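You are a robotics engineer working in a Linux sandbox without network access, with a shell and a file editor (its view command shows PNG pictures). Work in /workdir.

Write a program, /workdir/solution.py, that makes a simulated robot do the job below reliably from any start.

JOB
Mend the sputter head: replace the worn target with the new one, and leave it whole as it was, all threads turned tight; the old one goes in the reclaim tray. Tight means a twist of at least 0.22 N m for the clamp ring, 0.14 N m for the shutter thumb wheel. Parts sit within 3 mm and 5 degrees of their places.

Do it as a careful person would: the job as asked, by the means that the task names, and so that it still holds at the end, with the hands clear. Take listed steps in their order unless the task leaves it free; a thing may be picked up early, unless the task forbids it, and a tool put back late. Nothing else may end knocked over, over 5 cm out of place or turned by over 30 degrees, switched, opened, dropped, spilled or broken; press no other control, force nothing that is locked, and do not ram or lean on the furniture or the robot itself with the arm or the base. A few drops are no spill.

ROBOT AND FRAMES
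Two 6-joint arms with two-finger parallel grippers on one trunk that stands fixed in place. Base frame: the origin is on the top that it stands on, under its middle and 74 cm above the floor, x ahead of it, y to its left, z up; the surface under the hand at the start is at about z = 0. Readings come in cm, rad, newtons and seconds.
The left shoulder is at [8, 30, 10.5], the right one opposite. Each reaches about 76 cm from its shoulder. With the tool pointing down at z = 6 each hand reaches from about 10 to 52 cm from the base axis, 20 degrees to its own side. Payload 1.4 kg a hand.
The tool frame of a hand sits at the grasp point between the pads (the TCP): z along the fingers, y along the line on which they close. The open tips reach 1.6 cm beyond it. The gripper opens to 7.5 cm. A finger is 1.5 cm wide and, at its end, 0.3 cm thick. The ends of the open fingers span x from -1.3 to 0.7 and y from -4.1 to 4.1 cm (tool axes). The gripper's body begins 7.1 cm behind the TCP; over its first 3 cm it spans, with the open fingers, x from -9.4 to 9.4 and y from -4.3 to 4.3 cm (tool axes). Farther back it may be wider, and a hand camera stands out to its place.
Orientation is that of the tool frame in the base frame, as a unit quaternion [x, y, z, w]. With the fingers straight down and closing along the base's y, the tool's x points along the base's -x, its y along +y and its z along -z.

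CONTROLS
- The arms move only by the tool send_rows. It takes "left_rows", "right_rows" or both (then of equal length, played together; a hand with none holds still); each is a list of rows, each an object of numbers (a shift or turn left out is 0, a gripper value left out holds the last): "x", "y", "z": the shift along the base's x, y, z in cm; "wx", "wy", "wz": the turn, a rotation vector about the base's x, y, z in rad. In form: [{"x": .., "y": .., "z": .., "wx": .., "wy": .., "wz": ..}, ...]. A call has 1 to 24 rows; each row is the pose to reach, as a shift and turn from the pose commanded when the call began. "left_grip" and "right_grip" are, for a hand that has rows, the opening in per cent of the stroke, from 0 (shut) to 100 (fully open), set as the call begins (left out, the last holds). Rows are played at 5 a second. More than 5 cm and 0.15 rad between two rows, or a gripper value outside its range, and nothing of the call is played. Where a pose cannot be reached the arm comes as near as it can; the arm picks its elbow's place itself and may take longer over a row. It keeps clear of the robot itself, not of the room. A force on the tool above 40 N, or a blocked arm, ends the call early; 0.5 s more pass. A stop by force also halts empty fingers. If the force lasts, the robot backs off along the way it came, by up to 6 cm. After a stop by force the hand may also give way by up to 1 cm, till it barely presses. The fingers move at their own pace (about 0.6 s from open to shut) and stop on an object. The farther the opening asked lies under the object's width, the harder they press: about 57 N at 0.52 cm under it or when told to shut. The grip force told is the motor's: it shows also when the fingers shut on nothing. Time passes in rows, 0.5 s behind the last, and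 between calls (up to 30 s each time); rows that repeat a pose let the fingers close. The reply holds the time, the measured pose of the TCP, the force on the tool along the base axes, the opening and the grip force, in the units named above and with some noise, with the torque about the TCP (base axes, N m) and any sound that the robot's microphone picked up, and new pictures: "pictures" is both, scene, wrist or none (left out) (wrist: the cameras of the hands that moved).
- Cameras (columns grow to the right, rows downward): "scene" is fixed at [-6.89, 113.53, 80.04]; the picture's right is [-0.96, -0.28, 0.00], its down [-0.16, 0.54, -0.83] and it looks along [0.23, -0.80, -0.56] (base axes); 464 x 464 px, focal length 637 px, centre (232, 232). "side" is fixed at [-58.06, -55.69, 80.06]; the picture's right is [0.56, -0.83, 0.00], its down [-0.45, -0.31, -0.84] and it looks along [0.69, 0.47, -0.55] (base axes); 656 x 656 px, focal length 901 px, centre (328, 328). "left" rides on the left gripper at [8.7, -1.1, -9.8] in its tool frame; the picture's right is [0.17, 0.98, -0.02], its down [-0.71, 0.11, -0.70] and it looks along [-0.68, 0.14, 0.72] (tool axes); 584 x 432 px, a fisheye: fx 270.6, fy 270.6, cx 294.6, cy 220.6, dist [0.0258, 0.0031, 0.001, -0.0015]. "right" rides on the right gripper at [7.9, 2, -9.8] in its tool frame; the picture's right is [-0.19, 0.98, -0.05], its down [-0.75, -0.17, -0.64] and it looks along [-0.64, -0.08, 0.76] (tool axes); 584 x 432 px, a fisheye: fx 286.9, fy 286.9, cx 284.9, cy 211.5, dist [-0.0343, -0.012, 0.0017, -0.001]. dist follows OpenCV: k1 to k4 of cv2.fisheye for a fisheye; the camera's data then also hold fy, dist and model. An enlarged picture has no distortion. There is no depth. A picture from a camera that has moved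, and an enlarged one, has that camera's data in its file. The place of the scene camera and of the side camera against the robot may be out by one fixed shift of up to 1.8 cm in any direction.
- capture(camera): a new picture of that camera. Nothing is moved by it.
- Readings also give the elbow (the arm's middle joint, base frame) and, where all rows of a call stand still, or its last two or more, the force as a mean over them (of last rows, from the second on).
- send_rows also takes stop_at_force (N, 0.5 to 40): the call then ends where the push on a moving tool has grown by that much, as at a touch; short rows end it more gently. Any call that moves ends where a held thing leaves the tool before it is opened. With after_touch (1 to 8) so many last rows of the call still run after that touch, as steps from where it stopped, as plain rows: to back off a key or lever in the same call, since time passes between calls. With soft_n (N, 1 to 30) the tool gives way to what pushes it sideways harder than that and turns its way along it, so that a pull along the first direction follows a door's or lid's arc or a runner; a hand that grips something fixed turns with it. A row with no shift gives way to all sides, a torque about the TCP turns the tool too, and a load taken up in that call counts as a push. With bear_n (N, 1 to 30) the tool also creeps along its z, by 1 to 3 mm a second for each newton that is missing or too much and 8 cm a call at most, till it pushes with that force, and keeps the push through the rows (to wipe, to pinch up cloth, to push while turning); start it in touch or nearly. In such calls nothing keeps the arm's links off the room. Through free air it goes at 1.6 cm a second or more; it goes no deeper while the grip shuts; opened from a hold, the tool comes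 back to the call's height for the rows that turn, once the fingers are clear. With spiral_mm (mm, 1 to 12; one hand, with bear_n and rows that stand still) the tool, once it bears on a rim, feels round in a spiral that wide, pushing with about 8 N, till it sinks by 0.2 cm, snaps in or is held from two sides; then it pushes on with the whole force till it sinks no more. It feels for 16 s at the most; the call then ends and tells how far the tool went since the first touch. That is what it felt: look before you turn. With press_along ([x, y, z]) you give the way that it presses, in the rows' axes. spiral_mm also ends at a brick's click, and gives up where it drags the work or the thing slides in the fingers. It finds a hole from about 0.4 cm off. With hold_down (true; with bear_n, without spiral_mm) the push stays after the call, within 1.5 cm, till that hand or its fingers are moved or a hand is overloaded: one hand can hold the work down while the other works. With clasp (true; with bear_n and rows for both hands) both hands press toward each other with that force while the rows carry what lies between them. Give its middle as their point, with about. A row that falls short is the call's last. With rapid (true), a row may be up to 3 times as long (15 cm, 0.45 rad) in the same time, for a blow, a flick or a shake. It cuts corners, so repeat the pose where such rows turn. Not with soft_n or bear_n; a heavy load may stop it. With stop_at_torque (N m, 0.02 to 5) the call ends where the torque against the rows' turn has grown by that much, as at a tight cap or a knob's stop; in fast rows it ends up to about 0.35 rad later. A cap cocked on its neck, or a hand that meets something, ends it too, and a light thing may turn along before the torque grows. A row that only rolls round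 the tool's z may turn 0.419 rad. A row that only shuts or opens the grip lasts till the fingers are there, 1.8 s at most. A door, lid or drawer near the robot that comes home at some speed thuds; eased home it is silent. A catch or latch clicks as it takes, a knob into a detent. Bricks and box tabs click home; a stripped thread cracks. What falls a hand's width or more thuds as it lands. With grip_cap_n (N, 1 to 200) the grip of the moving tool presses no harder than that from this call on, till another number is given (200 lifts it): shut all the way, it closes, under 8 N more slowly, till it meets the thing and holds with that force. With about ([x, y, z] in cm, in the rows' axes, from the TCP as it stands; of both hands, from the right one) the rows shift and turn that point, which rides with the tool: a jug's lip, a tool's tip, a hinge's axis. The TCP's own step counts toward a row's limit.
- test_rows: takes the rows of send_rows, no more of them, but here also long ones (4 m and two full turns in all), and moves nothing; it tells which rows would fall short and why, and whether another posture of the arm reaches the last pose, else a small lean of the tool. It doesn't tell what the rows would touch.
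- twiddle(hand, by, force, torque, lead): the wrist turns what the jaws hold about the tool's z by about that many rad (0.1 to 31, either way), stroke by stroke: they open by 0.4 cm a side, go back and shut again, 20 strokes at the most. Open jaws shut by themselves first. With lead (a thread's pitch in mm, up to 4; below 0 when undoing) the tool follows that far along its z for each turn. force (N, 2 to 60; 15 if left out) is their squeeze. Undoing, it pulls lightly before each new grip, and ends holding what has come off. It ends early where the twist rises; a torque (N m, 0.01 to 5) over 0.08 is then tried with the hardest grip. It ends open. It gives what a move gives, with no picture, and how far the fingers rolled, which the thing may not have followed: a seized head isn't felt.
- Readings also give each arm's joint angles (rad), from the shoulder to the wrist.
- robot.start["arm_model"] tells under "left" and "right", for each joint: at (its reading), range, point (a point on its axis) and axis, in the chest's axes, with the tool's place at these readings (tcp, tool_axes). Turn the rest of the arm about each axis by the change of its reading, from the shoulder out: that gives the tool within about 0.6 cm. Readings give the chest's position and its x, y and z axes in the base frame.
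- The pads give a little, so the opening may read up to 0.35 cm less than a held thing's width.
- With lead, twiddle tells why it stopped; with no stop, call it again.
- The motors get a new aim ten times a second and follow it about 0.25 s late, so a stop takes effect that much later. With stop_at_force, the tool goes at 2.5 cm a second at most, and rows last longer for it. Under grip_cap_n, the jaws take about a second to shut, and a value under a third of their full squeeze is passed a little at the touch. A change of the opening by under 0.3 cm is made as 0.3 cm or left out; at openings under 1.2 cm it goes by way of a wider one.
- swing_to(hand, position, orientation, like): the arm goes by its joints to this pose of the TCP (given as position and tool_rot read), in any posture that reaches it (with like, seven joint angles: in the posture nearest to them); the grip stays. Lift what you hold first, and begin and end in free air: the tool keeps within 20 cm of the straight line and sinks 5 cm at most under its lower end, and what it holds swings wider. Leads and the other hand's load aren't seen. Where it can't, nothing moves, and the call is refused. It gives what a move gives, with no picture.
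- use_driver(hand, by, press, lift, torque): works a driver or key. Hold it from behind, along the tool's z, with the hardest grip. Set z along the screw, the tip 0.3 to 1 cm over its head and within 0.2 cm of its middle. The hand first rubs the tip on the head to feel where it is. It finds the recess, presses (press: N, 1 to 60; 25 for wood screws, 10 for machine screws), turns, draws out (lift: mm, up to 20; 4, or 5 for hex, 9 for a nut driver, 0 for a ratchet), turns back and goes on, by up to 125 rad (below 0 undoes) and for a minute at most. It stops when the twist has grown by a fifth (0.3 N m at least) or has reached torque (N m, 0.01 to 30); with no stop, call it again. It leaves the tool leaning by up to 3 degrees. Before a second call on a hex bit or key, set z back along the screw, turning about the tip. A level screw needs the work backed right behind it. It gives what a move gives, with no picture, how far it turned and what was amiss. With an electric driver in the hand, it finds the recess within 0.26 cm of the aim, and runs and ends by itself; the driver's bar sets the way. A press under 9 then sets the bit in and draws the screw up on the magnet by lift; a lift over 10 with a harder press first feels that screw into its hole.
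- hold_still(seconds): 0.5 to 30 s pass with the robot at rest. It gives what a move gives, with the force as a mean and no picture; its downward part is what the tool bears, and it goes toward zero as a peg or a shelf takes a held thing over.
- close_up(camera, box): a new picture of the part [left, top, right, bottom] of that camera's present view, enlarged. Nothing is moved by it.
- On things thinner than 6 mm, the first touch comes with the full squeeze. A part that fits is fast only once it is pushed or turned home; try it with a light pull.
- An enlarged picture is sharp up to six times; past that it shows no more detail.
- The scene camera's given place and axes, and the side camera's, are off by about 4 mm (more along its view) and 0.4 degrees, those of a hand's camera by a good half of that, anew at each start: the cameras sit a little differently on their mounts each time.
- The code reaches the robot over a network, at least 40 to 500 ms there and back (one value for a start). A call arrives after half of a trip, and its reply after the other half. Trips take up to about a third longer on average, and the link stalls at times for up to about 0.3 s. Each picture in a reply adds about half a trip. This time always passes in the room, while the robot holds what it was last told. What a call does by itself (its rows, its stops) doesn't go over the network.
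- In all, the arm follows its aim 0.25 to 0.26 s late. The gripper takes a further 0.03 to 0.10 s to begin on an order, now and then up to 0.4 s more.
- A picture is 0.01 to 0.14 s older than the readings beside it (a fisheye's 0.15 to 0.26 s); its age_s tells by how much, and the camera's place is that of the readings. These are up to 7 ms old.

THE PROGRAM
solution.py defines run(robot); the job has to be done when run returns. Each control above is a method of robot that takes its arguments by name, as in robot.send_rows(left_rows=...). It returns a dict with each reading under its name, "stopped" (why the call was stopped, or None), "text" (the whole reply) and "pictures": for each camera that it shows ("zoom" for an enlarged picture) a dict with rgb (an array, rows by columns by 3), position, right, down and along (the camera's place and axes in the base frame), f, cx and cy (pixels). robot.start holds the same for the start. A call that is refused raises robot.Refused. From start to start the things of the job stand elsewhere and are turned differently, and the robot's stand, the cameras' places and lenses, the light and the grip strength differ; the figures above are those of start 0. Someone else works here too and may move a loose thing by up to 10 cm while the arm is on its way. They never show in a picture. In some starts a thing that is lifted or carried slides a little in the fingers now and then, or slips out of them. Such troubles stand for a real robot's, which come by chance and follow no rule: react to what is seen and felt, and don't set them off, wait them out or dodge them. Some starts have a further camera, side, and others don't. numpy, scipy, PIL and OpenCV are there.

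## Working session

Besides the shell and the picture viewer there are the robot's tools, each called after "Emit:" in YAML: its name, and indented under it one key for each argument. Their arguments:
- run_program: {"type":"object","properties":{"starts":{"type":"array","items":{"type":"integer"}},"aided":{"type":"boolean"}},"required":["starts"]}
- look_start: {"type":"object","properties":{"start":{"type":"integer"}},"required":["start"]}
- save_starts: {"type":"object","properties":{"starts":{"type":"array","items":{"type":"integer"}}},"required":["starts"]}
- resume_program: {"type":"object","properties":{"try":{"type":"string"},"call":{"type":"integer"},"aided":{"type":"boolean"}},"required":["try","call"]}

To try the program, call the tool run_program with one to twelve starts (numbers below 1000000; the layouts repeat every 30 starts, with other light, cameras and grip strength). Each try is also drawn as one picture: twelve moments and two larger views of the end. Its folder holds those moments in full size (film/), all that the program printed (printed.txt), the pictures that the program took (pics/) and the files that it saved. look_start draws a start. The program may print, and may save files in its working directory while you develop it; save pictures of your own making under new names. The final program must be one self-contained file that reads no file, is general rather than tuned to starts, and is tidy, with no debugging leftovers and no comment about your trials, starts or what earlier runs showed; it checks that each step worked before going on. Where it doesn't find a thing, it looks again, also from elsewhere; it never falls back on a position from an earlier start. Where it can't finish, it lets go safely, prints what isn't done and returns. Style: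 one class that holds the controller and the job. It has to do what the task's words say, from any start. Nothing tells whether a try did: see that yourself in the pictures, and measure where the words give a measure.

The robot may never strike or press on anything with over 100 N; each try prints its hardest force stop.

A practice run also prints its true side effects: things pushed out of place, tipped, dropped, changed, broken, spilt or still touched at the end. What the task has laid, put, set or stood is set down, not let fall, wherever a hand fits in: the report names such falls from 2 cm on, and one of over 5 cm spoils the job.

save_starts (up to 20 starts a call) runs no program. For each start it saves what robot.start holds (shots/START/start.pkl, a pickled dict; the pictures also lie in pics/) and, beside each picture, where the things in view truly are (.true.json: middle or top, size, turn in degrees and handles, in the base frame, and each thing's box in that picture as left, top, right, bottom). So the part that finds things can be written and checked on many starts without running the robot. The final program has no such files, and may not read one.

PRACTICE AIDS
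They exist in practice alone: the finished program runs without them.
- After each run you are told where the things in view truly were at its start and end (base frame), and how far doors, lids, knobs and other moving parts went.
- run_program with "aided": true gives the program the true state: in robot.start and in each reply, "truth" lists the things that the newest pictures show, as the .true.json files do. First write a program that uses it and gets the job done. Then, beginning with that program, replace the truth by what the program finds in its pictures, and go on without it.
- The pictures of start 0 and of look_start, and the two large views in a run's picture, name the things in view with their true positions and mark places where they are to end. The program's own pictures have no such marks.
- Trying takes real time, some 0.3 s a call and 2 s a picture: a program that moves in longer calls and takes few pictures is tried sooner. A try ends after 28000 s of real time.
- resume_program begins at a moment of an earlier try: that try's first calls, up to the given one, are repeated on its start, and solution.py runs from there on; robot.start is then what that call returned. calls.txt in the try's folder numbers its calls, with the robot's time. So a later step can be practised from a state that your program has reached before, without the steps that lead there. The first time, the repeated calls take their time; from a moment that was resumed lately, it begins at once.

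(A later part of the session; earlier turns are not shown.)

```bash
cd /workdir && cat src/30_vision.py src/40_measure.py
```

```text
    # ---------------------------------------------------------------- pictures

    @staticmethod
    def view_of(picture):
        axes = np.array([picture["right"], picture["down"], picture["along"]], float).T
        return Record(
            pose=frame(picture["position"], Rotation.from_matrix(axes).as_matrix()),
            f=picture["f"], centre=np.array([picture["cx"], picture["cy"]]) - 0.5,
            dist=picture.get("dist") if picture.get("model") == "fisheye" else None,
            image=cv2.GaussianBlur(np.asarray(picture["rgb"], np.float32), (0, 0), 0.7),
            covers=[], fields={})

    @staticmethod
    def bent(view, angle):
        """The fisheye's stretch at this angle from its axis."""
        return np.polyval(np.r_[view.dist[::-1], 1], np.minimum(angle ** 2, 2.5))

    def project(self, view, points):
        local = (np.asarray(points, float) - view.pose[:3, 3]) @ view.pose[:3, :3]
        if view.dist is None:
            return view.centre + view.f * local[..., :2] / np.maximum(local[..., 2:], 1e-3)
        off = norm(local[..., :2], axis=-1, keepdims=True) + 1e-9
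        angle = np.arctan2(off, local[..., 2:])
        return view.centre + view.f * local[..., :2] / off * angle * self.bent(view, angle)

    def on_level(self, view, pixels, height):
        """Where the rays through these pixels meet a level plane."""
        flat = (np.asarray(pixels, float) - view.centre) / view.f
        off = norm(flat, axis=-1, keepdims=True) + 1e-9
        angle = np.arctan(off)
        if view.dist is not None:
            for _ in range(8):
                angle = off / self.bent(view, angle)
        rays = np.concatenate([flat / off * np.sin(angle), np.cos(angle)], -1) @ view.pose[:3, :3].T
        eye = view.pose[:3, 3]
        return eye + rays * (height - eye[2]) / np.minimum(rays[..., 2:], -1e-3)

    @staticmethod
    def inside(view, pixels, margin=3):
        rows, columns = view.image.shape[:2]
        return ((pixels > margin) & (pixels < np.array([columns, rows]) - 1 - margin)).all(-1)

    @staticmethod
    def sample(image, pixels):
        grid = np.asarray(pixels, np.float32).reshape(-1, pixels.shape[-2], 2)
        values = cv2.remap(image, grid, None, cv2.INTER_LINEAR, borderMode=cv2.BORDER_REPLICATE)
        return values.reshape(pixels.shape[:-1] + image.shape[2:])

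    def lens(self, camera):
        """The camera's plain view as it stands now, without a new picture."""
        view = self.view_of(self.robot.start["pictures"][camera])
        if camera in HANDS:
            view.pose = self.camera(camera)
        return view

    def picture(self, camera, points=None):
        """A new picture, enlarged to these points if there are any in view."""
        box = None if points is None else self.box_round(self.lens(camera), points)
        if box is None:
            view = self.view_of(self.robot.capture(camera=camera)["pictures"][camera])
        else:
            view = self.view_of(self.robot.close_up(camera=camera, box=box)["pictures"]["zoom"])
        if camera in HANDS:
            self.take_reading(camera, view.pose @ inv(self.arms[camera].mount))
            self.settle_view(camera, view)
        return view

    def box_round(self, view, points):
        """The smallest box whose straightened enlargement still shows the points."""
        rows, columns = view.image.shape[:2]
        pixels = self.project(view, points)
        if not self.inside(view, pixels).any():
            return None
        pixels = np.clip(pixels, 0, [columns - 1, rows - 1])
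        low, high = pixels.min(0), pixels.max(0)
        if view.dist is not None:
            inset = (high - low) * min(0.07, 0.06 * (max(high - low) / view.f) ** 2)
            low, high = low + inset, high - inset
        return None if min(high - low) < 12 else [int(round(v)) for v in np.r_[low, high]]

    def settle_view(self, hand, view):
        view.hand, view.read, view.pose = hand, self.arms[hand].read, self.camera(hand)
        view.covers = [(self.finger_shape(self.arms[hand].gap), self.tool(hand), 1.0)]

    # ---------------------------------------------------------------- fitting outlines

    @staticmethod
    def outline(shape, eye):
        """Points on a shape's edges as seen from eye, and the edges' directions there."""
        points, ways = [], []

        def ring(solid, radius, z):
            angles = np.linspace(0, 2 * np.pi, int(44 * np.sqrt(radius)), endpoint=False)
            cos, sin = np.cos(angles), np.sin(angles)
            points.append(np.c_[solid.x + radius * cos, solid.y + radius * sin, z + 0 * cos])
            ways.append(np.c_[-sin, cos, 0 * cos])

        def line(start, end):
            way = np.subtract(end, start)
            count = max(2, int(norm(way) / 0.2))
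            points.append(start + np.outer((np.arange(count) + 0.5) / count, way))
            ways.append(np.tile(way / norm(way), (count, 1)))

        for solid in shape:
            levels = [z for z, mark in ((solid.high, "t"), (solid.low, "b")) if mark in solid.edges]
            corners = []
            if solid.kind == "tube":
                for z in levels:
                    ring(solid, solid.radius, z)
                for z in [z for z, mark in ((solid.high, "i"), (solid.low, "j")) if mark in solid.edges]:
                    ring(solid, solid.bore, z)
                dx, dy = eye[0] - solid.x, eye[1] - solid.y
                if np.hypot(dx, dy) > 1.05 * solid.radius:
                    half = np.arccos(solid.radius / np.hypot(dx, dy))
                    corners = [(solid.x + solid.radius * np.cos(a), solid.y + solid.radius * np.sin(a))
                               for a in np.arctan2(dy, dx) + np.array([-half, half])]
            else:
                xs = (solid.x - solid.length / 2, solid.x + solid.length / 2)
                ys = (-solid.width / 2, solid.width / 2)
                corners = [(x, y) for x in xs for y in ys]
                for y, z in [(y, z) for y in ys for z in levels]:
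                    line((xs[0], y, z), (xs[1], y, z))
                for x in xs if "e" in solid.edges else ():
                    line((x, ys[0], solid.high), (x, ys[1], solid.high))
            for x, y in corners if "s" in solid.edges else ():
                line((x, y, solid.low), (x, y, solid.high))
        return np.concatenate(points), np.concatenate(ways)

    @staticmethod
    def hidden(shape, points, eye, grow):
        """Which points lie behind the shape, grown by so much, as seen from eye."""
        ray = eye - points
        ray = np.where(np.abs(ray) < 1e-9, 1e-9, ray)
        behind = np.zeros(len(points), bool)
        for solid in shape:
            if solid.kind == "hull":
                slope = ray @ solid.planes[:, :3].T + 1e-12
                cut = (grow - points @ solid.planes[:, :3].T - solid.planes[:, 3]) / slope
                behind |= np.where(slope < 0, cut, 0).max(1) < np.where(slope > 0, cut, 1).min(1)
                continue
            half = (solid.length / 2, solid.width / 2) if solid.kind == "block" else (1e3, 1e3)
            low = np.array([solid.x - half[0], -half[1], solid.low]) - grow
            high = np.array([solid.x + half[0], half[1], solid.high]) + grow
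            cuts = np.array([low - points, high - points]) / ray
            enter, leave = np.maximum(cuts.min(0).max(1), 0), np.minimum(cuts.max(0).min(1), 1)
            crossing = enter < leave
            if solid.kind == "tube":
                off, run = points[:, :2] - (solid.x, solid.y), ray[:, :2]
                nearest = np.clip(-(off * run).sum(1) / (run * run).sum(1), enter, leave)
                near, first, last = [norm(off + run * t[:, None], axis=1)
                                     for t in (nearest, enter, leave)]
                crossing &= (near < solid.radius + grow) & (np.maximum(first, last) > solid.bore - grow)
            behind |= crossing
        return behind

    def in_sight(self, view, shape, pose, size, points):
        """Which of these points of a shape the view shows."""
        eye = view.pose[:3, 3]
        seen = ~self.hidden(shape, points, apply(inv(pose), eye) / size, -0.012)
        world = apply(pose, points * size)
        for cover, place, scale in view.covers:
            back = inv(place)
            seen &= ~self.hidden(cover, apply(back, world) / scale, apply(back, eye) / scale, 0.06)
        return seen & self.inside(view, self.project(view, world))

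    def edges(self, view, shape, pose, size):
        points, ways = self.outline(shape, apply(inv(pose), view.pose[:3, 3]) / size)
        seen = self.in_sight(view, shape, pose, size, points)
        return points[seen] * size, ways[seen]

    def across(self, view, pose, points, ways):
        """Edge points in the picture, the edges' normals, and how a nudge moves them along those."""
        world = apply(pose, points)
        pixels = self.project(view, world)
        along = self.project(view, apply(pose, points + 0.01 * ways)) - pixels
        normals = along[:, ::-1] * (1, -1) / (norm(along, axis=1, keepdims=True) + 1e-12)
        slope = np.stack([((self.project(view, world + 1e-3 * axis) - pixels) * normals).sum(1)
                          for axis in np.eye(3)], 1) * 1e3
        return pixels, normals, np.c_[slope, np.cross(world - pose[:3, 3], slope)]

    def nearest_edges(self, view, pixels, normals, reach):
        """How far along each normal the picture has an edge, and how much it counts (0 to 1)."""
        steps = np.arange(-int(2 * reach) - 2, int(2 * reach) + 3.0)
        lines = pixels[:, None] + normals[:, None] * steps[:, None]
        along = normals[:, None, ::-1] * (1, -1)
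        profile = sum(self.sample(view.image, lines + along * off) for off in (-1.5, 0, 1.5)) / 3
        change = norm(np.diff(profile, axis=1), axis=2)
        before, here, after = change[:, :-2], change[:, 1:-1], change[:, 2:]
        peak = 0.5 * (after - before) / np.maximum(2 * here - before - after, 1e-6)
        where = steps[1:-2] + 0.5 + np.clip(peak, -0.5, 0.5)
        strength = here ** 2 / (here ** 2 + 25) * (here / (here + 15) + 0.5) / 1.5
        weight = (here >= before) * (here > after) * strength * np.exp(-0.5 * (where / reach) ** 2)
        best = np.arange(len(pixels)), weight.argmax(1)
        return where[best], weight[best]

    def refine(self, view, shape, size, pose, guess, trust):
        """Draw a shape onto the edges near it. Gives its pose, how well it matches (score), and
        that score lessened where the edges are few or all run one way (credit)."""
        for turn, reach in enumerate((4, 3, 2, 1.5, 1.2, 1.2, 1.2)):
            if turn % 3 == 0:
                points, ways = self.edges(view, shape, pose, size)
            if len(points) < 12:
                return Record(pose=pose, score=0.0, credit=0.0)
            pixels, normals, slope = self.across(view, pose, points, ways)
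            off, weight = self.nearest_edges(view, pixels, normals, reach)
            step, pull = np.zeros(6), trust @ between(pose, guess)
            for _ in range(3):
                share = weight / (1 + ((off - slope @ step) / (0.6 * reach)) ** 2) / reach ** 2
                certainty = slope.T @ (slope * share[:, None])
                step = np.linalg.solve(certainty + trust, slope.T @ (share * off) + pull)
            pose = nudged(pose, step)
        # Of the head, the post and the body both have to match.
        post = (norm(points[:, :2] / size - (POST_X, 0), axis=1) < 1.45) & (points[:, 2] > 1.7)
        halves = [1.25 * weight[half].mean() for half in (post, ~post) if half.sum() >= 25]
        score = min([weight.mean()] + halves)
        variety = np.linalg.eigvalsh(normals.T * weight @ normals)[0] / (weight.sum() + 1e-6)
        return Record(pose=pose, score=score, certainty=certainty,
                      credit=score * min(1, len(points) / 60, variety / 0.15))

    @staticmethod
    def edge_field(view, blur):
        """The picture's edge directions as doubled angles, smeared over so many pixels."""
        if blur not in view.fields:
            image = cv2.GaussianBlur(view.image, (0, 0), 0.8)
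            dx, dy = cv2.Sobel(image, -1, 1, 0) / 8, cv2.Sobel(image, -1, 0, 1) / 8
            field = np.dstack([(dx * dx - dy * dy).sum(2), 2 * (dx * dy).sum(2)])
            field /= (dx * dx + dy * dy).sum(2, keepdims=True) + 30
            view.fields[blur] = cv2.GaussianBlur(field, (0, 0), blur)
        return view.fields[blur]

    def fit(self, view, shape, guess, doubt, size=None):
        """Find a shape near a guess; doubt is the covariance of the nudge, or its six spreads."""
        size = size or self.size
        doubt = np.diag(np.square(doubt)) if np.ndim(doubt) == 1 else doubt
        trust, root = inv(doubt), np.linalg.cholesky(doubt)
        chance = np.random.default_rng(0)
        points, ways = self.edges(view, shape, guess, size)
        if len(points) < 12:
            return Record(pose=guess, score=0.0, credit=0.0)
        some = chance.permutation(len(points))[:160]
        _, normals, slope = self.across(view, guess, points[some], ways[some])
        metric = root.T @ slope.T @ slope @ root / len(some)
        wanted = np.c_[normals[:, 0] ** 2 - normals[:, 1] ** 2, 2 * normals.prod(1)]
        spokes = points[some] @ guess[:3, :3].T

        def best_of(tries, blur, count):
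            steps = tries @ root.T
            world = spokes @ rot(steps[:, 3:]).transpose(0, 2, 1) + guess[:3, 3] + steps[:, None, :3]
            found = self.sample(self.edge_field(view, blur), self.project(view, world))
            merit = (found * wanted).sum(2).mean(1) * np.exp(-0.01 * (tries ** 2).sum(1))
            kept = []
            while len(kept) < count and merit.max() > -np.inf:
                kept.append(tries[merit.argmax()])
                apart = tries - kept[-1]
                merit[((apart @ metric) * apart).sum(1) < (1.5 * blur) ** 2] = -np.inf
            return np.array(kept)

        tries = np.r_[np.zeros((1, 6)), 1.2 * chance.normal(size=(1500, 6))]
        for blur in (16, 8, 4, 2):
            if blur == 2 or np.sqrt(np.trace(metric)) > 2 * blur:
                seeds = best_of(tries, blur, 20)
                scatter = np.linalg.cholesky(inv(4 * metric / blur ** 2 + 3 * np.eye(6)))
                young = np.repeat(seeds, 40, 0)
                tries = np.r_[seeds, young + chance.normal(size=young.shape) @ scatter.T]
        fits = [self.refine(view, shape, size, nudged(guess, root @ seed), guess, trust)
                for seed in np.r_[np.zeros((1, 6)), best_of(tries, 2, 6)]]
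        steps = [between(guess, fit.pose) for fit in fits]
        merits = [fit.score * np.exp(-0.005 * step @ trust @ step) for fit, step in zip(fits, steps)]
        return fits[int(np.argmax(merits))]

    # ---------------------------------------------------------------- measuring

    def hull_points(self, shape, pose, margin):
        """Points round a shape, to frame it in a picture."""
        angles = np.linspace(0, 2 * np.pi, 16, endpoint=False)
        rings = [np.c_[solid.x + (solid.radius + margin) * np.cos(angles),
                       solid.y + (solid.radius + margin) * np.sin(angles), z + 0 * angles]
                 for solid in shape if solid.kind == "tube" for z in (solid.low, solid.high)]
        return apply(pose, np.concatenate(rings) * self.size)

    def slopes(self, hand, misfit, state):
        """A misfit at this state, and how it changes with the head's and this arm's unknowns."""
        value = misfit(state)
        slope = np.zeros((len(value), len(state)))
        first = self.arms[hand].first
        for index in [*range(5), *range(first, first + 18)]:
            slope[:, index] = (misfit(state + 1e-5 * np.eye(len(state))[index]) - value) / 1e-5
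        return value, slope

    def learn(self, hand, misfit, noise):
        """The filter's update: move the unknowns so that the misfit goes toward zero."""
        state = self.state
        for _ in range(3):
            value, slope = self.slopes(hand, misfit, state)
            gain = self.doubt @ slope.T @ inv(slope @ self.doubt @ slope.T + noise)
            state = self.state - gain @ (value + slope @ (self.state - state))
        keep = np.eye(len(state)) - gain @ slope
        self.state, self.doubt = state, keep @ self.doubt @ keep.T + gain @ noise @ gain.T

    def look_at_head(self, hand):
        """Measure the hand against the head, which may have been shifted. Tells if it was seen."""
        arm, shape = self.arms[hand], self.head_shape()
        view = self.picture(hand, self.hull_points(BODY, self.head(), 0.8 if arm.looks else 3.5))
        view.covers += self.parts_about()
        seen, eye, size = self.head(), view.pose, self.size

        def misfit(state):
            relative = inv(self.camera(hand, state)) @ self.head(state)
            relative[:3, 3] *= size / state[4]
            return between(seen, eye @ relative)

        slope = self.slopes(hand, misfit, self.state)[1]
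        shifted = np.diag(np.r_[1, 1, 0, 0.04, np.zeros(len(self.state) - 4)])
        least = np.diag(np.square([0.15] * 3 + [0.012] * 3))
        fit = self.fit(view, shape, seen, slope @ self.doubt @ slope.T + least)
        if fit.score < 0.48:
            wider = self.fit(view, shape, seen, slope @ (self.doubt + shifted) @ slope.T + least)
            fit = wider if wider.score > fit.score + 0.02 else fit
        if fit.score < 0.33:
            return False
        floor = np.diag(np.square([0.01, 0.01, 0.02, 0.001, 0.001, 0.001]))
        noise = 2 * inv(fit.certainty + 0.01 * np.eye(6)) + floor
        step, seen = between(seen, fit.pose), fit.pose
        surprise = step @ inv(slope @ self.doubt @ slope.T + noise) @ step
        self.doubt += shifted * (0.2 if surprise > 25 else 0.0003)
        self.learn(hand, misfit, noise)
        arm.looks += 1
        return True

    def watch_head(self, hand):
        self.require(self.look_at_head(hand), "the head isn't where it was")

    def load(self, hand):
        """The pose of the part in the hand."""
        return self.tool(hand) @ self.arms[hand].hold

    def parts_about(self, but=None):
        """The parts on the table and in the hands, as things that may hide others."""
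        held = {arm.held: self.load(hand) for hand, arm in self.arms.items() if arm.held}
        return [(PARTS[name].shape, pose @ self.attitude(name), self.size)
                for name, pose in {**self.lying, **held}.items() if name != but]

    def picture_of(self, hand, name, points=None):
        """A picture to look for a part in, with all that may hide it."""
        view = self.picture(hand, points)
        view.covers += self.parts_about(name) + [(self.head_shape(name), self.head(), self.size)]
        return view

    def look_at_part(self, hand, name, guess, doubt, margin=1.0):
        """Measure a part near a guess. Gives its pose, or None if it isn't there."""
        shape, attitude = PARTS[name].shape, self.attitude(name)
        view = self.picture_of(hand, name, self.hull_points(shape, guess @ attitude, margin))
        fit = self.fit(view, shape, guess @ attitude, doubt)
        return fit.pose @ inv(attitude) if fit.score > 0.36 else None

    def look_at_load(self, hand):
        """Measure how the part sits in the fingers."""
        arm = self.arms[hand]
        axes = np.kron(np.eye(2), self.tool(hand)[:3, :3])
        for spread in (1, 3):
            doubt = np.diag(np.square(spread * np.array([0.2, 0.06, 0.2, 0.015, 0.07, 0.04])))
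            pose = self.look_at_part(hand, arm.held, self.load(hand), axes @ doubt @ axes.T,
                                     0.4 + 0.5 * spread)
            if pose is not None:
                arm.hold = inv(self.tool(hand)) @ pose
                break
```

```bash
cd /workdir && cat src/45_plan.py src/50_motion.py
```

```text
    # ---------------------------------------------------------------- planning

    def hand_points(self, hand, gap):
        """Points on the fingers, the gripper's body and the camera, in the tool frame."""
        cuts, points = np.array(FINGER), []
        for z in np.linspace(TIP, cuts[-1, 0], 11):
            rear, front, inner, outer = [np.interp(-z, -cuts[:, 0], side) for side in cuts.T[1:]]
            points += [(x, side * (gap / 2 + face), z) for side in (-1, 1)
                       for x in np.linspace(rear, front, int((front - rear) / 0.7) + 2)
                       for face in (inner, (inner + outer) / 2, outer)]
        points += [(x, y, -7.1) for x in np.linspace(-9.6, 1.8, 15)
                   for y in np.linspace(-1, 1, 15) * max(4.3, gap / 2 + 2.3)]
        lens = np.maximum(self.arms[hand].mount[:3, 3], (8.3, -np.inf, -np.inf))
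        points += [(x, lens[1] + y, lens[2] - 0.4) for x in np.arange(0, lens[0], 0.7)
                   for y in (-0.5, 0.5)]
        points += [lens + (x, y, z) for x in (-1, 0, 1, 2.7) for y in (-1.4, 0, 1.4)
                   for z in (-2, 0.9)]
        points += [(WRIST_IN_TOOL[0] + 4 * np.cos(angle), 4 * np.sin(angle), z)
                   for angle in np.arange(0, 6.2, 0.4) for z in (-10, -13, -16, -19)]
        return np.array(points)

    @staticmethod
    def base_of(hand):
        """Upright cylinders (x, y, radius, top) that the arm keeps its own hand out of."""
        x, y, _ = SHOULDER[hand]
        return np.array([(x, y, 6.25, 11.6), (x, y, 4.6, 17.2), (x, y - 6.7, 4.3, 5.8),
                         (x, y + 6.7, 4.3, 5.8)])

    def obstacles(self, hand, but=None):
        """Upright cylinders round what is known, but those on one axis."""
        found = [(0, 0, 6.5, 10), (-1, 0, 4, 60)]
        for other, (x, y, _) in SHOULDER.items():
            found += list(self.base_of(other) - (0, 0, 1.3, 1.5))
            if other != hand:
                found += [(x, y, 7, 45), (*self.rest_pose(other)[:2, 3], 12, 45)]
        things = [(PARTS[name].shape, pose) for name, pose in self.lying.items()]
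        for shape, pose in things + [(self.head_shape(), self.head())]:
            for solid in shape:
                if solid.kind == "tube":
                    x, y, top = apply(pose, np.array([solid.x, solid.y, solid.high]) * self.size)
                    found.append((x, y, max(0.55, solid.radius * self.size), top))
        found = np.array(found, float)
        return found if but is None else found[norm(found[:, :2] - but[:2], axis=1) > 0.9]

    @staticmethod
    def clearance(points, obstacles):
        aside = np.hypot(points[:, :1] - obstacles[:, 0], points[:, 1:2] - obstacles[:, 1])
        return np.maximum(aside - obstacles[:, 2], points[:, 2:] - obstacles[:, 3]).min()

    def inroad(self, points):
        """How far these points reach into the space that is kept clear for wide things."""
        low = points[:, 2] - self.state[2] < self.on_map(self.skyline, points)
        return (self.on_map(self.bulk, points) * low).max()

    def base_room(self, hand, pose, points):
        """How far the hand stays from its own base by the arm's readings."""
        return self.clearance(apply(self.reading_for(hand, pose), points), self.base_of(hand))

    def judge(self, hand, place, gap, rise):
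        """A function that rates a tool pose for work at a place, with room to rise from it.

        Below zero the pose won't do; one is the best."""
        points, obstacles = self.hand_points(hand, gap), self.obstacles(hand, but=place)
        floor = min(self.state[2], place[2]) - 0.25

        def merit(pose):
            reach = min(self.reserve(hand, raised(pose, height)) for height in (0, rise))
            if reach < -0.02:
                return reach - 1
            world = apply(pose, points)
            room = min(self.clearance(world, obstacles), 5 * (world[:, 2].min() - floor),
                       self.base_room(hand, pose, points) - 0.6)
            low = (points[:, 2] < -3) & (world[:, 2] < self.state[2] + 2.5)
            blind = (low & (self.on_map(self.free, world) <= 0)).any()
            return min(reach / 0.2, room / 0.8, 1 / (1 + 0.3 * self.inroad(world) + blind))

        return merit

    def best_of(self, hand, poses, merit):
        """The pose that is safest and least twisted, and its merit."""
        merits = np.array([merit(pose) for pose in poses])
        strain = np.array([0.06 * abs(self.inverse(hand, pose)[5]) + 0.5 * abs(pose[2, 0] + 0.2)
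                           for pose in poses])
        best = np.argmax(merits - strain + (merits > 0))
        return poses[best], merits[best]

    def opening(self, name):
        """How wide the fingers open round a part."""
        return min(OPEN, PARTS[name].width * self.size + 1.1)

    def grip_pose(self, name, pose, yaw, lean):
        return pose @ self.hand_pose((0, 0, self.tips_of(name)), yaw, lean)

    def utmost_lean(self, name):
        """How far the hand can lean round a part before its body nears the table."""
        return 0.6 + 0.075 * self.tips_of(name)

    def plan_grip(self, hand, name, goal):
        """A grip on a part with which it can also be brought to goal, and its merit."""
        source, rise = self.place_of(name), max(PARTS[name].clear * self.size + 0.5, 2.5)
        yaws = np.linspace(0, 2 * np.pi, 36, endpoint=False)
        sides = (0, np.pi) if self.tipped[name] == 1 else yaws
        here = self.judge(hand, source[:3, 3], self.opening(name), rise)
        if goal is None:
            # To tip a part over, the hand leans far; on a rim, it comes from the side of the top.
            poses = [self.grip_pose(name, source, yaw, way * self.utmost_lean(name)) for yaw in sides
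                     for way in (1, -1) if self.tipped[name] == 2 or way * np.cos(yaw) > 0]
            return self.best_of(hand, poses, here)
        there = self.judge(hand, goal[:3, 3], self.opening(name), rise)
        plans = []
        for lean in LEANS:
            poses = [self.grip_pose(name, source, yaw, lean) for yaw in sides]
            if name == "shutter":
                carry = goal @ inv(source)
                plans.append(self.best_of(hand, poses, lambda p: min(here(p), there(carry @ p))))
            else:
                pose, merit = self.best_of(hand, poses, here)
                ends = [there(self.grip_pose(name, goal, yaw, lean)) for yaw in yaws]
                plans.append((pose, min(merit, max(ends))))
            if plans[-1][1] > 0.6:
                break
        return max(plans, key=lambda plan: plan[1])

    def plan_turn(self, hand, place, rise):
        """The place for the held part, turned about its axis as suits the hand if it is round."""
        arm = self.arms[hand]
        turns = [0] if arm.held == "shutter" else np.linspace(0, 2 * np.pi, 72, endpoint=False)
        poses = [place @ frame(turn=(0, 0, turn)) @ inv(arm.hold) for turn in turns]
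        pose, merit = self.best_of(hand, poses,
                                   self.judge(hand, place[:3, 3], self.opening(arm.held), rise))
        self.require(merit > -0.1, f"the {arm.held} can't be brought to its place in this grip")
        return pose @ arm.hold

    def plan_strokes(self, hand, name):
        """The longest turn that the hand can make round a threaded part: lean and end yaws."""
        place = self.seat(name)[:3, 3]
        merit = self.judge(hand, place, self.opening(name), 1.4)
        yaws = np.arctan2(*(SHOULDER[hand] - place)[1::-1]) + np.arange(-1.8, 1.81, 0.06)
        plans = [Record(lean=0.0, low=0.0, high=0.0)]
        for lean in LEANS[:4]:
            good = [merit(self.grip_pose(name, frame(place), yaw, lean)) > 0.12 for yaw in yaws]
            ends = np.flatnonzero(np.diff(np.r_[0, good, 0])).reshape(-1, 2)
            plans += [Record(lean=lean, low=yaws[first], high=yaws[last - 1]) for first, last in ends]
        return max(plans, key=lambda plan: plan.high - plan.low - abs(plan.lean - 0.2))

    def on_map(self, chart, points):
        return self.sample(chart, (points - MAP[0, 0])[:, 1::-1] / MAP_CELL)

    def plan_parking(self, hand):
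        """A place for the held part on a free, handy patch of the table."""
        arm = self.arms[hand]
        outline = self.hull_points(PARTS[arm.held].shape, np.eye(4), 0)
        spots = np.mgrid[8:46:2.0, -56:57:2.0, :1].reshape(3, -1).T + (0, 0, self.state[2])
        out = norm(spots[:, :2] - SHOULDER[hand][:2], axis=1)
        room = self.on_map(self.free, spots)
        cost = (np.maximum(abs(out - 25), 4) + 0.4 * norm(spots - self.state[:3], axis=1)
                - np.minimum(room, 7))
        obstacles = self.obstacles(hand) + (0, 0, 0, 100)
        for margin in (3.5, 2.0):
            for spot in spots[np.argsort(cost)][room[np.argsort(cost)] > margin + 1]:
                ahead = np.arctan2(*(SHOULDER[hand] - spot)[1::-1]) - heading(inv(arm.hold))
                for roll in (0, 0.6, -0.6, 1.2, -1.2, 1.7, -1.7):
                    place = frame(spot, (0, 0, ahead + roll))
                    foot = apply(place, outline)
                    if min(*self.on_map(self.free, foot), self.clearance(foot, obstacles)) > margin:
                        pose = place @ inv(arm.hold)
                        if self.judge(hand, spot, self.opening(arm.held), 4)(raised(pose, 0.3)) > 0.9:
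                            return place
        raise RuntimeError(f"there is no free place for the {arm.held}")

    # ---------------------------------------------------------------- moving

    def read_pose(self, hand):
        turn = Rotation.from_quat(self.reply[hand + "_tool_rot"]).as_matrix()
        return frame(self.reply[hand + "_position"], turn)

    def take_reading(self, hand, read):
        """Follow a new reading: the base joint's slack trails it, and the local drift fades."""
        arm = self.arms[hand]
        change = self.inverse(hand, read) - self.inverse(hand, arm.read)
        arm.read = read
        arm.slack = np.clip(arm.slack - change[0], -0.0022, 0.0022)
        kept = np.exp(-0.02 - np.sqrt(norm(change)))
        drift = np.arange(arm.first + 12, arm.first + 18)
        self.state[drift] *= kept
        self.doubt[drift] *= kept
        self.doubt[:, drift] *= kept
        self.doubt[drift, drift] += (1 - kept ** 2) * self.drift ** 2

    @staticmethod
    def line(start, end, pace, turn=0.12):
        """Poses from start to end in steps of at most pace cm and turn rad."""
        step = between(start, end)
        count = int(max(1, np.ceil(norm(step[:3]) / pace), np.ceil(norm(step[3:]) / turn)))
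        return [nudged(start, step * (i + 1) / count) for i in range(count)]

    def play(self, hand, poses, gap=None, **options):
        """Lead the tool through these true poses, a row each. Tells whether all were played."""
        arm = self.arms[hand]
        aims = [arm.aim]
        for pose in poses:
            joints = np.clip(self.joints_for(hand, self.eased(hand, pose)), JOINT_LOW, JOINT_HIGH)
            aims += self.line(aims[-1], self.forward(hand, joints), 4.5,
                              0.42 if options.get("rapid") else 0.145)
        aims = aims[1:]
        if gap is not None:
            options[hand + "_grip"] = float(np.clip(100 * gap / OPEN, 0, 100))
        while aims:
            steps = [between(arm.aim, aim) for aim in aims[:24]]
            count = next((i for i, step in enumerate(steps) if norm(step[3:]) > 2.9), len(steps))
            options[hand + "_rows"] = [dict(zip(("x", "y", "z", "wx", "wy", "wz"), map(float, step)))
                                       for step in steps[:count]]
            self.reply = self.robot.send_rows(**options)
            self.take_reading(hand, self.read_pose(hand))
            arm.gap = self.reply[hand + "_finger_gap"]
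            stop = self.reply["stopped"]
            if "out of reach" in self.reply["text"]:
                stop = f"the {hand} arm fell short"
                arm.shortfalls += 1
            arm.aim, aims = (arm.read, []) if stop else (aims[count - 1], aims[count:])
            self.require(not stop or "torque" in stop, stop)
            self.require(not arm.held or arm.gap > EMPTY, f"the {arm.held} slipped out")
        return not stop

    def renew_aim(self, hand):
        """In free air: make the arm's commanded pose known again after it has fallen short."""
        arm = self.arms[hand]
        if arm.shortfalls:
            arm.shortfalls = 0
            self.reply = self.robot.swing_to(
                hand=hand, position=arm.aim[:3, 3].tolist(), like=self.reply[hand + "_joint angles"],
                orientation=Rotation.from_matrix(arm.aim[:3, :3]).as_quat().tolist())

    def aimed(self, hand):
        """The true pose that the hand was last sent to."""
        return self.tool(hand, read=self.arms[hand].aim)

    def move(self, hand, pose, pace=1.0, **options):
        """Go straight to a pose, at pace cm a row."""
        self.play(hand, self.line(self.aimed(hand), self.eased(hand, pose), pace), **options)

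    def settle(self, hand, pose, within=0.05, tries=5):
        """Bring the tool to a pose near by, making up for what its soft joints fall short."""
        for _ in range(tries):
            error = between(self.tool(hand), pose)
            if norm(error * (1, 1, 0.5, 2, 2, 2)) < within:
                break
            self.play(hand, self.line(self.aimed(hand), nudged(self.aimed(hand), error), 0.5))

    def set_fingers(self, hand, gap, force=200):
        """Open the fingers to gap, or shut them (gap 0) with this force, and wait for them."""
        self.play(hand, [self.aimed(hand)] * (5 if gap == 0 else 3), gap, grip_cap_n=force)

    @staticmethod
    def sweep(hand, start, end):
        """Poses along the line between two, kept ahead of the arm's base and within its roll."""
        base, ends, poses = SHOULDER[hand], [], []
        for pose in (start, end):
            x, y, z = pose[:3, 3] - base
            turn = Rotation.from_matrix(rot((0, 0, -np.arctan2(y, x))) @ pose[:3, :3] @ DOWN)
            ends.append(np.r_[np.hypot(x, y), np.arctan2(y, x), z, turn.as_euler("YXZ")])
        (radii, bearings, *_), change = np.transpose(ends), ends[1] - ends[0]
        shares, swing = np.linspace((1, 0), (0, 1), 400), change[1] / np.pi
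        chord = np.sinc(swing) / (shares / radii * np.sinc(shares * swing)).sum(1)
        track = np.maximum(chord, shares @ radii.clip(0, 18)) * np.exp(1j * shares @ bearings)
        run = np.r_[0, np.cumsum(np.hypot(abs(np.diff(track)), change[2] / 400) + 1e-6)]
        for done in np.linspace(0, 1, int(max(run[-1] / 2.5, norm(change[3:]) / 0.13)) + 2):
            out = np.interp(done * run[-1], run, track)
            z, *angles = (ends[0] + done * change)[2:]
            turn = Rotation.from_euler("YXZ", angles).as_matrix() @ DOWN
            poses.append(frame(base, (0, 0, np.angle(out))) @ frame((abs(out), 0, z), turn))
        return poses

    def travel(self, hand, goal, gap=None):
        """Go up, across above whatever is in the way, and down to a pose."""
        arm, start = self.arms[hand], self.aimed(hand)
        if gap and gap < arm.gap - 0.5:
            self.set_fingers(hand, gap)
        points = self.hand_points(hand, max(arm.gap, gap or 0))
        if arm.held:
            points = np.r_[points, self.hull_points(PARTS[arm.held].shape, arm.hold, 0),
                           self.hull_points(PARTS[arm.held].shape, arm.hold, -1)]
        obstacles = np.r_[self.obstacles(hand), [(0, 0, 1e3, self.state[2] + CLUTTER_HEIGHT)]]
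        ceiling = self.state[2] + POST_TOP * self.size + 1.2
        rooms = [(self.base_room(hand, end, points), end) for end in (start, goal)]
        inroad = max(self.inroad(apply(end, points)) for end in (start, goal)) + 1

        def off_base(pose):
            least = min(2.2, *[room - 0.1 + 0.7 * norm((pose - end)[:3, 3]) for room, end in rooms])
            for shift in np.arange(0, 8, 0.5):
                shifted = self.eased(hand, self.outward(hand, pose, shift))
                if self.base_room(hand, shifted, points) > least:
                    break
            return shifted

        def passable(pose):
            world = apply(pose, points)
            return world[:, 2].min() > ceiling or (self.clearance(world, obstacles) > 1.2
                                                   and self.inroad(world) < inroad)

        for level in np.arange(min(start[2, 3], goal[2, 3]), 30):
            ends = [raised(end, max(level - end[2, 3], 0)) for end in (start, goal)]
            across = self.sweep(hand, *ends)
            if all(passable(off_base(pose)) for pose in across):
                break
        way = self.line(start, ends[0], 1.5) + across + self.line(ends[1], goal, 1.5)
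        self.play(hand, [off_base(pose) for pose in way], gap)

    def high_pose(self, hand, bearing, distance, roll=0.0, height=18.5):
        """A pose above all things, at a bearing and distance from the shoulder."""
        tips = SHOULDER[hand][:2] + distance * np.array([np.cos(bearing), np.sin(bearing)])
        return self.hand_pose((*tips, height), bearing + np.pi + roll, 0.2)

    def rest_pose(self, hand):
        """Where a hand waits, out of the other one's way."""
        return self.high_pose(hand, 0.35 * np.sign(SHOULDER[hand][1]), 19)
```

```bash
cd /workdir && cat src/60_steps.py
```

```text
    # ---------------------------------------------------------------- handling parts

    def switch_to(self, hand):
        """Send the other hand to rest."""
        if self.hand not in (None, hand):
            self.travel(self.hand, self.rest_pose(self.hand))
        self.hand = hand
        return hand

    def use(self, hand):
        """Switch to a hand, and let it learn its errors if it hasn't yet."""
        arm = self.arms[self.switch_to(hand)]
        if arm.looks < 3:
            for roll, back in LOOKOUTS:
                self.look_from(hand, self.state, roll, back)
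                self.look_at_head(hand)
                self.views.append(self.picture(hand))
            self.chart()
        self.require(arm.looks >= 2, f"the {hand} camera can't make out the head")
        return hand

    def choose_hand(self, place, merit):
        """Use the hand with the best merit; the nearer one and the one at work come first."""
        return self.use(max(HANDS, key=lambda hand: min(merit(hand), 0.7) + 0.1 * (hand == self.hand)
                            - 0.01 * max(25, norm(place[:2, 3] - SHOULDER[hand][:2]))))

    def way_out(self, name, pose):
        """How far a part at this pose has to rise to come clear of its seat."""
        off = (pose - self.seat(name))[:3, 3]
        return max(0, PARTS[name].clear * self.size - off[2]) if norm(off[:2]) < 1 else 0

    def hover_height(self, name, pose):
        """How far above its grip the fingertips are clear of a part, and of the stud."""
        top = max(self.height_of(name), self.way_out(name, pose))
        return top - self.tips_of(name) + 1.2

    def inspect(self, hand, name):
        """Look at a part from near by. Tells whether it lies about as was thought."""
        before = self.place_of(name)
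        if name in self.mounted:
            self.watch_head(hand)
        else:
            pose = self.look_at_part(hand, name, levelled(before), [0.6, 0.6, 0.35, 0.09, 0.09, 0.08], 2)
            self.require(pose is not None, f"the {name} isn't where it was")
            self.lying[name] = pose
        change = inv(before) @ self.place_of(name)
        return norm(change[:3, 3]) < 1.5 and tilt(change) < 0.12

    def feel_top(self, hand, name, hold):
        """Touch a part's top with the fingertips, to learn how far they are from the camera."""
        touch = self.place_of(name) @ raised(inv(hold), self.height_of(name) - self.tips_of(name))
        self.play(hand, [self.aimed(hand)] * 2, 0.62 * PARTS[name].width * self.size)
        self.settle(hand, raised(touch, 0.8), 0.15)
        self.move(hand, raised(self.aimed(hand), -1.6), 0.3)
        top = apply(inv(self.camera(hand)) @ touch, (0, 0, TIP))

        def misfit(state):
            tip = apply(self.tool(hand, state), (0.2, 0, TIP))
            return (tip - apply(self.camera(hand, state), top))[2:]

        if abs(misfit(self.state)[0]) < 0.75:
            self.learn(hand, misfit, np.eye(1) * 0.04 ** 2)
        self.arms[hand].felt = True
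        self.move(hand, raised(touch, 1.2))
        self.set_fingers(hand, self.opening(name))

    def hover(self, hand, name, hold):
        """Bring the open fingers over a part. Tells whether it lies about as was thought."""
        place = self.place_of(name)
        self.travel(hand, place @ raised(inv(hold), self.hover_height(name, place) + 0.3),
                    self.opening(name))
        return self.inspect(hand, name)

    def close_in(self, hand, name, hold):
        """Lower the hovering fingers round a part."""
        if not (self.arms[hand].felt or self.tipped[name]):
            self.feel_top(hand, name, hold)
            self.inspect(hand, name)
        place = self.place_of(name)
        self.settle(hand, place @ raised(inv(hold), self.hover_height(name, place) - 0.7), 0.2)
        self.settle(hand, place @ inv(hold), 0.08, 3)

    def grips(self, hand, name):
        """Whether the shut fingers are as far apart as this part is wide."""
        return -0.5 < self.arms[hand].gap - PARTS[name].width * self.size < 0.2

    def grasp(self, hand, name, force):
        self.set_fingers(hand, 0, force)
        self.require(self.grips(hand, name), f"the fingers missed the {name}")

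    def lift(self, hand, name, pose):
        """Raise the part, which the fingers have at this pose, clear of where it was."""
        arm = self.arms[hand]
        arm.held, arm.hold = name, inv(self.tool(hand)) @ pose
        self.lying.pop(name, None)
        self.mounted = [other for other in self.mounted if other != name]
        self.move(hand, raised(self.tool(hand), self.way_out(name, pose) + 1.6), 0.4)
        self.look_at_load(hand)
        self.require(not self.way_out(name, self.load(hand)), f"the {name} is stuck")

    def pick(self, name, goal=None):
        """Take a part with a hand that can bring it to goal or, without one, tip it over."""
        hand = self.choose_hand(self.place_of(name), lambda hand: self.plan_grip(hand, name, goal)[1])
        for _ in range(3):
            grip, merit = self.plan_grip(hand, name, goal)
            self.require(merit > -0.1, f"the {name} is out of reach")
            hold = inv(grip) @ self.place_of(name)
            if self.hover(hand, name, hold):
                break
        else:
            raise RuntimeError(f"the {name} can't be made out")
        self.close_in(hand, name, hold)
        pushed_on = name == "shield" and name in self.mounted
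        self.grasp(hand, name, 200 if pushed_on else CARRY_GRIP)
        hold = inv(self.tool(hand)) @ self.place_of(name)
        if pushed_on:
            self.strain(hand, 1, "pop")
        self.lift(hand, name, self.tool(hand) @ hold)
        return hand

    def strain(self, hand, way, sound):
        """Pull (way 1) or push (-1) harder and harder. Tells whether a push fit gave this sound."""
        start = self.tool(hand)
        for lead in np.arange(0.4, 5, 0.4):
            self.play(hand, [raised(start, way * lead)], grip_cap_n=200)
            if sound in self.reply["text"]:
                return True
            if -way * self.reply[hand + "_wrist_force"][2] > 30 or (self.tool(hand) - start)[2, 3] > 1:
                break
        return False

    def let_go(self, hand):
        """Open the fingers where they are and draw them up."""
        arm = self.arms[hand]
        name, pose, arm.held = arm.held, self.load(hand), None
        self.lying[name] = frame(pose[:3, 3], (0, 0, heading(pose)))
        self.withdraw(hand, name)

    def withdraw(self, hand, name):
        self.play(hand, [self.tool(hand)] * 3, self.opening(name))
        self.move(hand, raised(self.tool(hand), self.hover_height(name, self.place_of(name))), 0.7)

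    def set_down(self, hand, place):
        """Stand the held part at a place."""
        arm = self.arms[hand]
        self.travel(hand, raised(place @ inv(arm.hold), 1.5))
        self.look_at_load(hand)
        self.settle(hand, raised(place @ inv(arm.hold), -0.35), tries=1)
        self.let_go(hand)

    def lower(self, hand):
        """Lower the held part until it rests on something."""
        for _ in range(12):
            level = self.tool(hand)[2, 3]
            self.move(hand, raised(self.aimed(hand), -0.6))
            if level - self.tool(hand)[2, 3] < 0.15:
                break

    def stand_up(self, name):
        """Bring a part from its side or its top onto its foot, a quarter turn at a time."""
        for _ in range(4):
            if not self.tipped[name]:
                return
            hand = self.pick(name)
            arm = self.arms[hand]
            self.tipped[name] -= 1
            lean = np.sign(arm.hold[0, 2]) * self.utmost_lean(name)
            arm.hold = inv(self.grip_pose(name, np.eye(4), np.pi * (lean > 0), lean))
            place = self.plan_parking(hand)
            self.travel(hand, raised(place @ inv(arm.hold), 1.5))
            self.lower(hand)
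            self.let_go(hand)
            self.require(self.find_part(hand, place[:3, 3], name), f"the {name} rolled away")
        self.require(not self.tipped[name], f"the {name} doesn't come upright")

    def insert(self, hand):
        """Lower the held part onto its seat, or onto the start of its thread."""
        arm = self.arms[hand]
        name = arm.held
        clear = PARTS[name].clear * self.size
        home = 0.18 + THREAD_DEPTH * (name in THREADS)
        turn = inv(self.seat(name)) @ self.plan_turn(hand, self.seat(name), clear + 0.5)

        def above(level):
            return raised(self.seat(name) @ turn @ inv(arm.hold), level)

        def height():
            return (self.load(hand) - self.seat(name))[2, 3]

        self.travel(hand, above(clear + 1.5))
        for _ in range(3):
            self.look_at_load(hand)
            self.settle(hand, above(clear + 0.7), 0.15)
            self.watch_head(hand)
            self.settle(hand, above(clear + 0.4), tries=1)
            self.settle(hand, above(clear + 0.2), 0.04)
            self.move(hand, raised(self.aimed(hand), -min(0.9, clear + 0.55)), 0.25)
            for _ in range(5):
                before = height()
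                if home < before < clear - 0.3:
                    self.settle(hand, above(max(before - 2.0, -0.3)), tries=1)
                if height() < home:
                    return
                if height() > before - 0.5:
                    self.wiggle(hand, above(height() - 0.5))
                    if height() < home + 0.17:
                        return
                    if height() > before - 0.15:
                        break
            self.move(hand, above(clear + 1.5), 0.5)
        raise RuntimeError(f"the {name} doesn't go onto its seat")

    def wiggle(self, hand, pose):
        """Circle round a pose, wider and wider, so that a part on a rim finds its way in."""
        angles = np.arange(1, 23) * 0.8
        steps = [0.025 * a * np.array([np.cos(a), np.sin(a), 0, 0, 0, 0.2 * np.sin(0.6 * a)])
                 for a in angles]
        self.play(hand, [nudged(pose, step) for step in steps] + [pose])

    def note(self, name, pose):
        """Keep where a part was seen: on its seat, or anywhere else and any way up."""
        off = inv(self.seat(name)) @ pose
        self.lying.pop(name, None)
        self.mounted = [other for other in self.mounted if other != name]
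        self.tipped[name] = round(2 * tilt(pose) / np.pi)
        if (norm(off[:2, 3]) < 0.25 and abs(off[2, 3]) < 0.25 + THREAD_DEPTH * (name in THREADS)
                and tilt(off) < 0.07 and (name != "shutter" or abs(heading(off)) < 0.08)):
            self.mounted.append(name)
        else:
            spin = np.arctan2(-pose[2, 1], -pose[2, 0]) if self.tipped[name] == 1 else 0
            self.lying[name] = levelled(pose @ frame(turn=(0, 0, spin)) @ inv(self.attitude(name)))

    def check_seat(self, hand, name):
        """Look whether a part sits in its place. Gives how high above it it is."""
        self.look_at_head(hand)
        pose = self.look_at_part(hand, name, self.seat(name), [0.1, 0.1, 0.3, 0.05, 0.05, 0.05])
        self.require(pose is not None, f"the {name} isn't on the head")
        self.note(name, pose)
        self.require(name in self.mounted, f"the {name} sits askew")
        return (pose - self.seat(name))[2, 3]

    # ---------------------------------------------------------------- threads

    def reach_for_thread(self, name, end, rise):
        """Put the better hand's fingers round a threaded part, at the low or high end of a stroke."""
        def merit(hand):
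            plan = self.plan_strokes(hand, name)
            return (plan.high - plan.low) / 4

        hand = self.choose_hand(self.seat(name), merit)
        self.require(merit(hand) > 0.1, f"there is no room to turn the {name}")
        plan = self.plan_strokes(hand, name)
        hold = inv(self.round_part(name, plan.lean, getattr(plan, end), rise)) @ self.seat(name)
        self.require(self.hover(hand, name, hold), "the head has moved")
        self.close_in(hand, name, hold)
        return hand, plan

    def round_part(self, name, lean, yaw, rise):
        """The tool pose that grips a threaded part which is so high above its seat."""
        return self.grip_pose(name, raised(frame(self.seat(name)[:3, 3]), rise), yaw, lean)

    def stroke(self, name, lean, start, end, rise, pace):
        yaws = np.linspace(start, end, int(np.ceil(abs(end - start) / pace)) + 1)
        return [self.round_part(name, lean, yaw, rise) for yaw in yaws]

    def swing_back(self, hand, name, poses):
        """Open the fingers and go round the part for a new grip."""
        self.play(hand, [self.tool(hand)] * 3 + poses[1:], self.opening(name), rapid=True)
        self.watch_head(hand)

    def unscrew(self, name):
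        """Turn a threaded part until it comes free, and lift it off."""
        hand, plan = self.reach_for_thread(name, "low", 0)
        span = plan.high - plan.low
        for turns in np.arange(0, 2 * THREADS[name].turns + 2, span / (2 * np.pi)):
            rise = min(PITCH * turns, THREAD_DEPTH)
            self.settle(hand, self.round_part(name, plan.lean, plan.low, rise), 0.15, 1)
            self.grasp(hand, name, CARRY_GRIP if turns else 200)
            level = self.tool(hand)[2, 3]
            loose = plan.low + (0 if turns else 0.35)
            if not turns:
                yaw = self.state[3]
                self.play(hand, self.stroke(name, plan.lean, plan.low, loose, rise, 0.06))
                self.watch_head(hand)
                self.require(self.state[3] - yaw < 0.15, f"the head turns with the {name}")
            self.play(hand, self.stroke(name, plan.lean, loose, plan.high, rise + 0.15, 0.3), rapid=True)
            if turns + span / (2 * np.pi) > THREADS[name].turns:
                self.move(hand, raised(self.aimed(hand), 1.55), 0.6)
                risen = self.tool(hand)[2, 3] - level
                if risen > 0.75 and self.reply[hand + "_wrist_force"][2] > -11:
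                    self.lift(hand, name, raised(self.seat(name), rise + risen))
                    return hand
            self.swing_back(hand, name, self.stroke(name, plan.lean, plan.high, plan.low, rise, 0.3))
        raise RuntimeError(f"the {name} doesn't come off")

    def tighten(self, name):
        """Run a threaded part down, trying before each stroke whether it bears and turns tight."""
        hand, plan = self.reach_for_thread(name, "high", 0.25)
        thread, turns = THREADS[name], 0.0

        def yaw():
            return plan.high - 2 + wrapped(heading(self.tool(hand)) - plan.high + 2)

        for _ in range(4 + int(4 * np.pi * thread.turns / (plan.high - plan.low))):
            rise = max(0.25 - PITCH * turns, 0)
            self.settle(hand, self.round_part(name, plan.lean, plan.high, rise), 0.15, 1)
            self.grasp(hand, name, 200)
            if self.twist(hand, name):
                self.withdraw(hand, name)
                self.require(self.check_seat(hand, name) < 0.25, f"the {name} jams on its thread")
                return
            self.play(hand, self.stroke(name, plan.lean, yaw(), plan.low, rise - 0.3, 0.2),
                      grip_cap_n=thread.grip, stop_at_torque=0.22, rapid=True)
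            turns += (plan.high - yaw()) / (2 * np.pi)
            self.swing_back(hand, name, self.stroke(name, plan.lean, yaw(), plan.high, rise, 0.3))
        raise RuntimeError(f"the {name} doesn't come tight")

    def twist(self, hand, name):
        """Turn the gripped part on in small steps while it resists. Tells whether it is tight."""
        start, torques = self.aimed(hand), [0, 0]
        for angle in np.arange(0.05, 0.66, 0.04):
            self.play(hand, [swung(start, self.seat(name)[:3, 3], (0, 0, -angle))])
            torques.append(self.reply[hand + "_ft_torque"][2])
            if max(np.mean(torques[-3:]), torques[-1] - 0.2) > THREADS[name].tight:
                return True
            if angle > 0.15 and max(torques[-2:]) < 0.17:
                break
        return False
```

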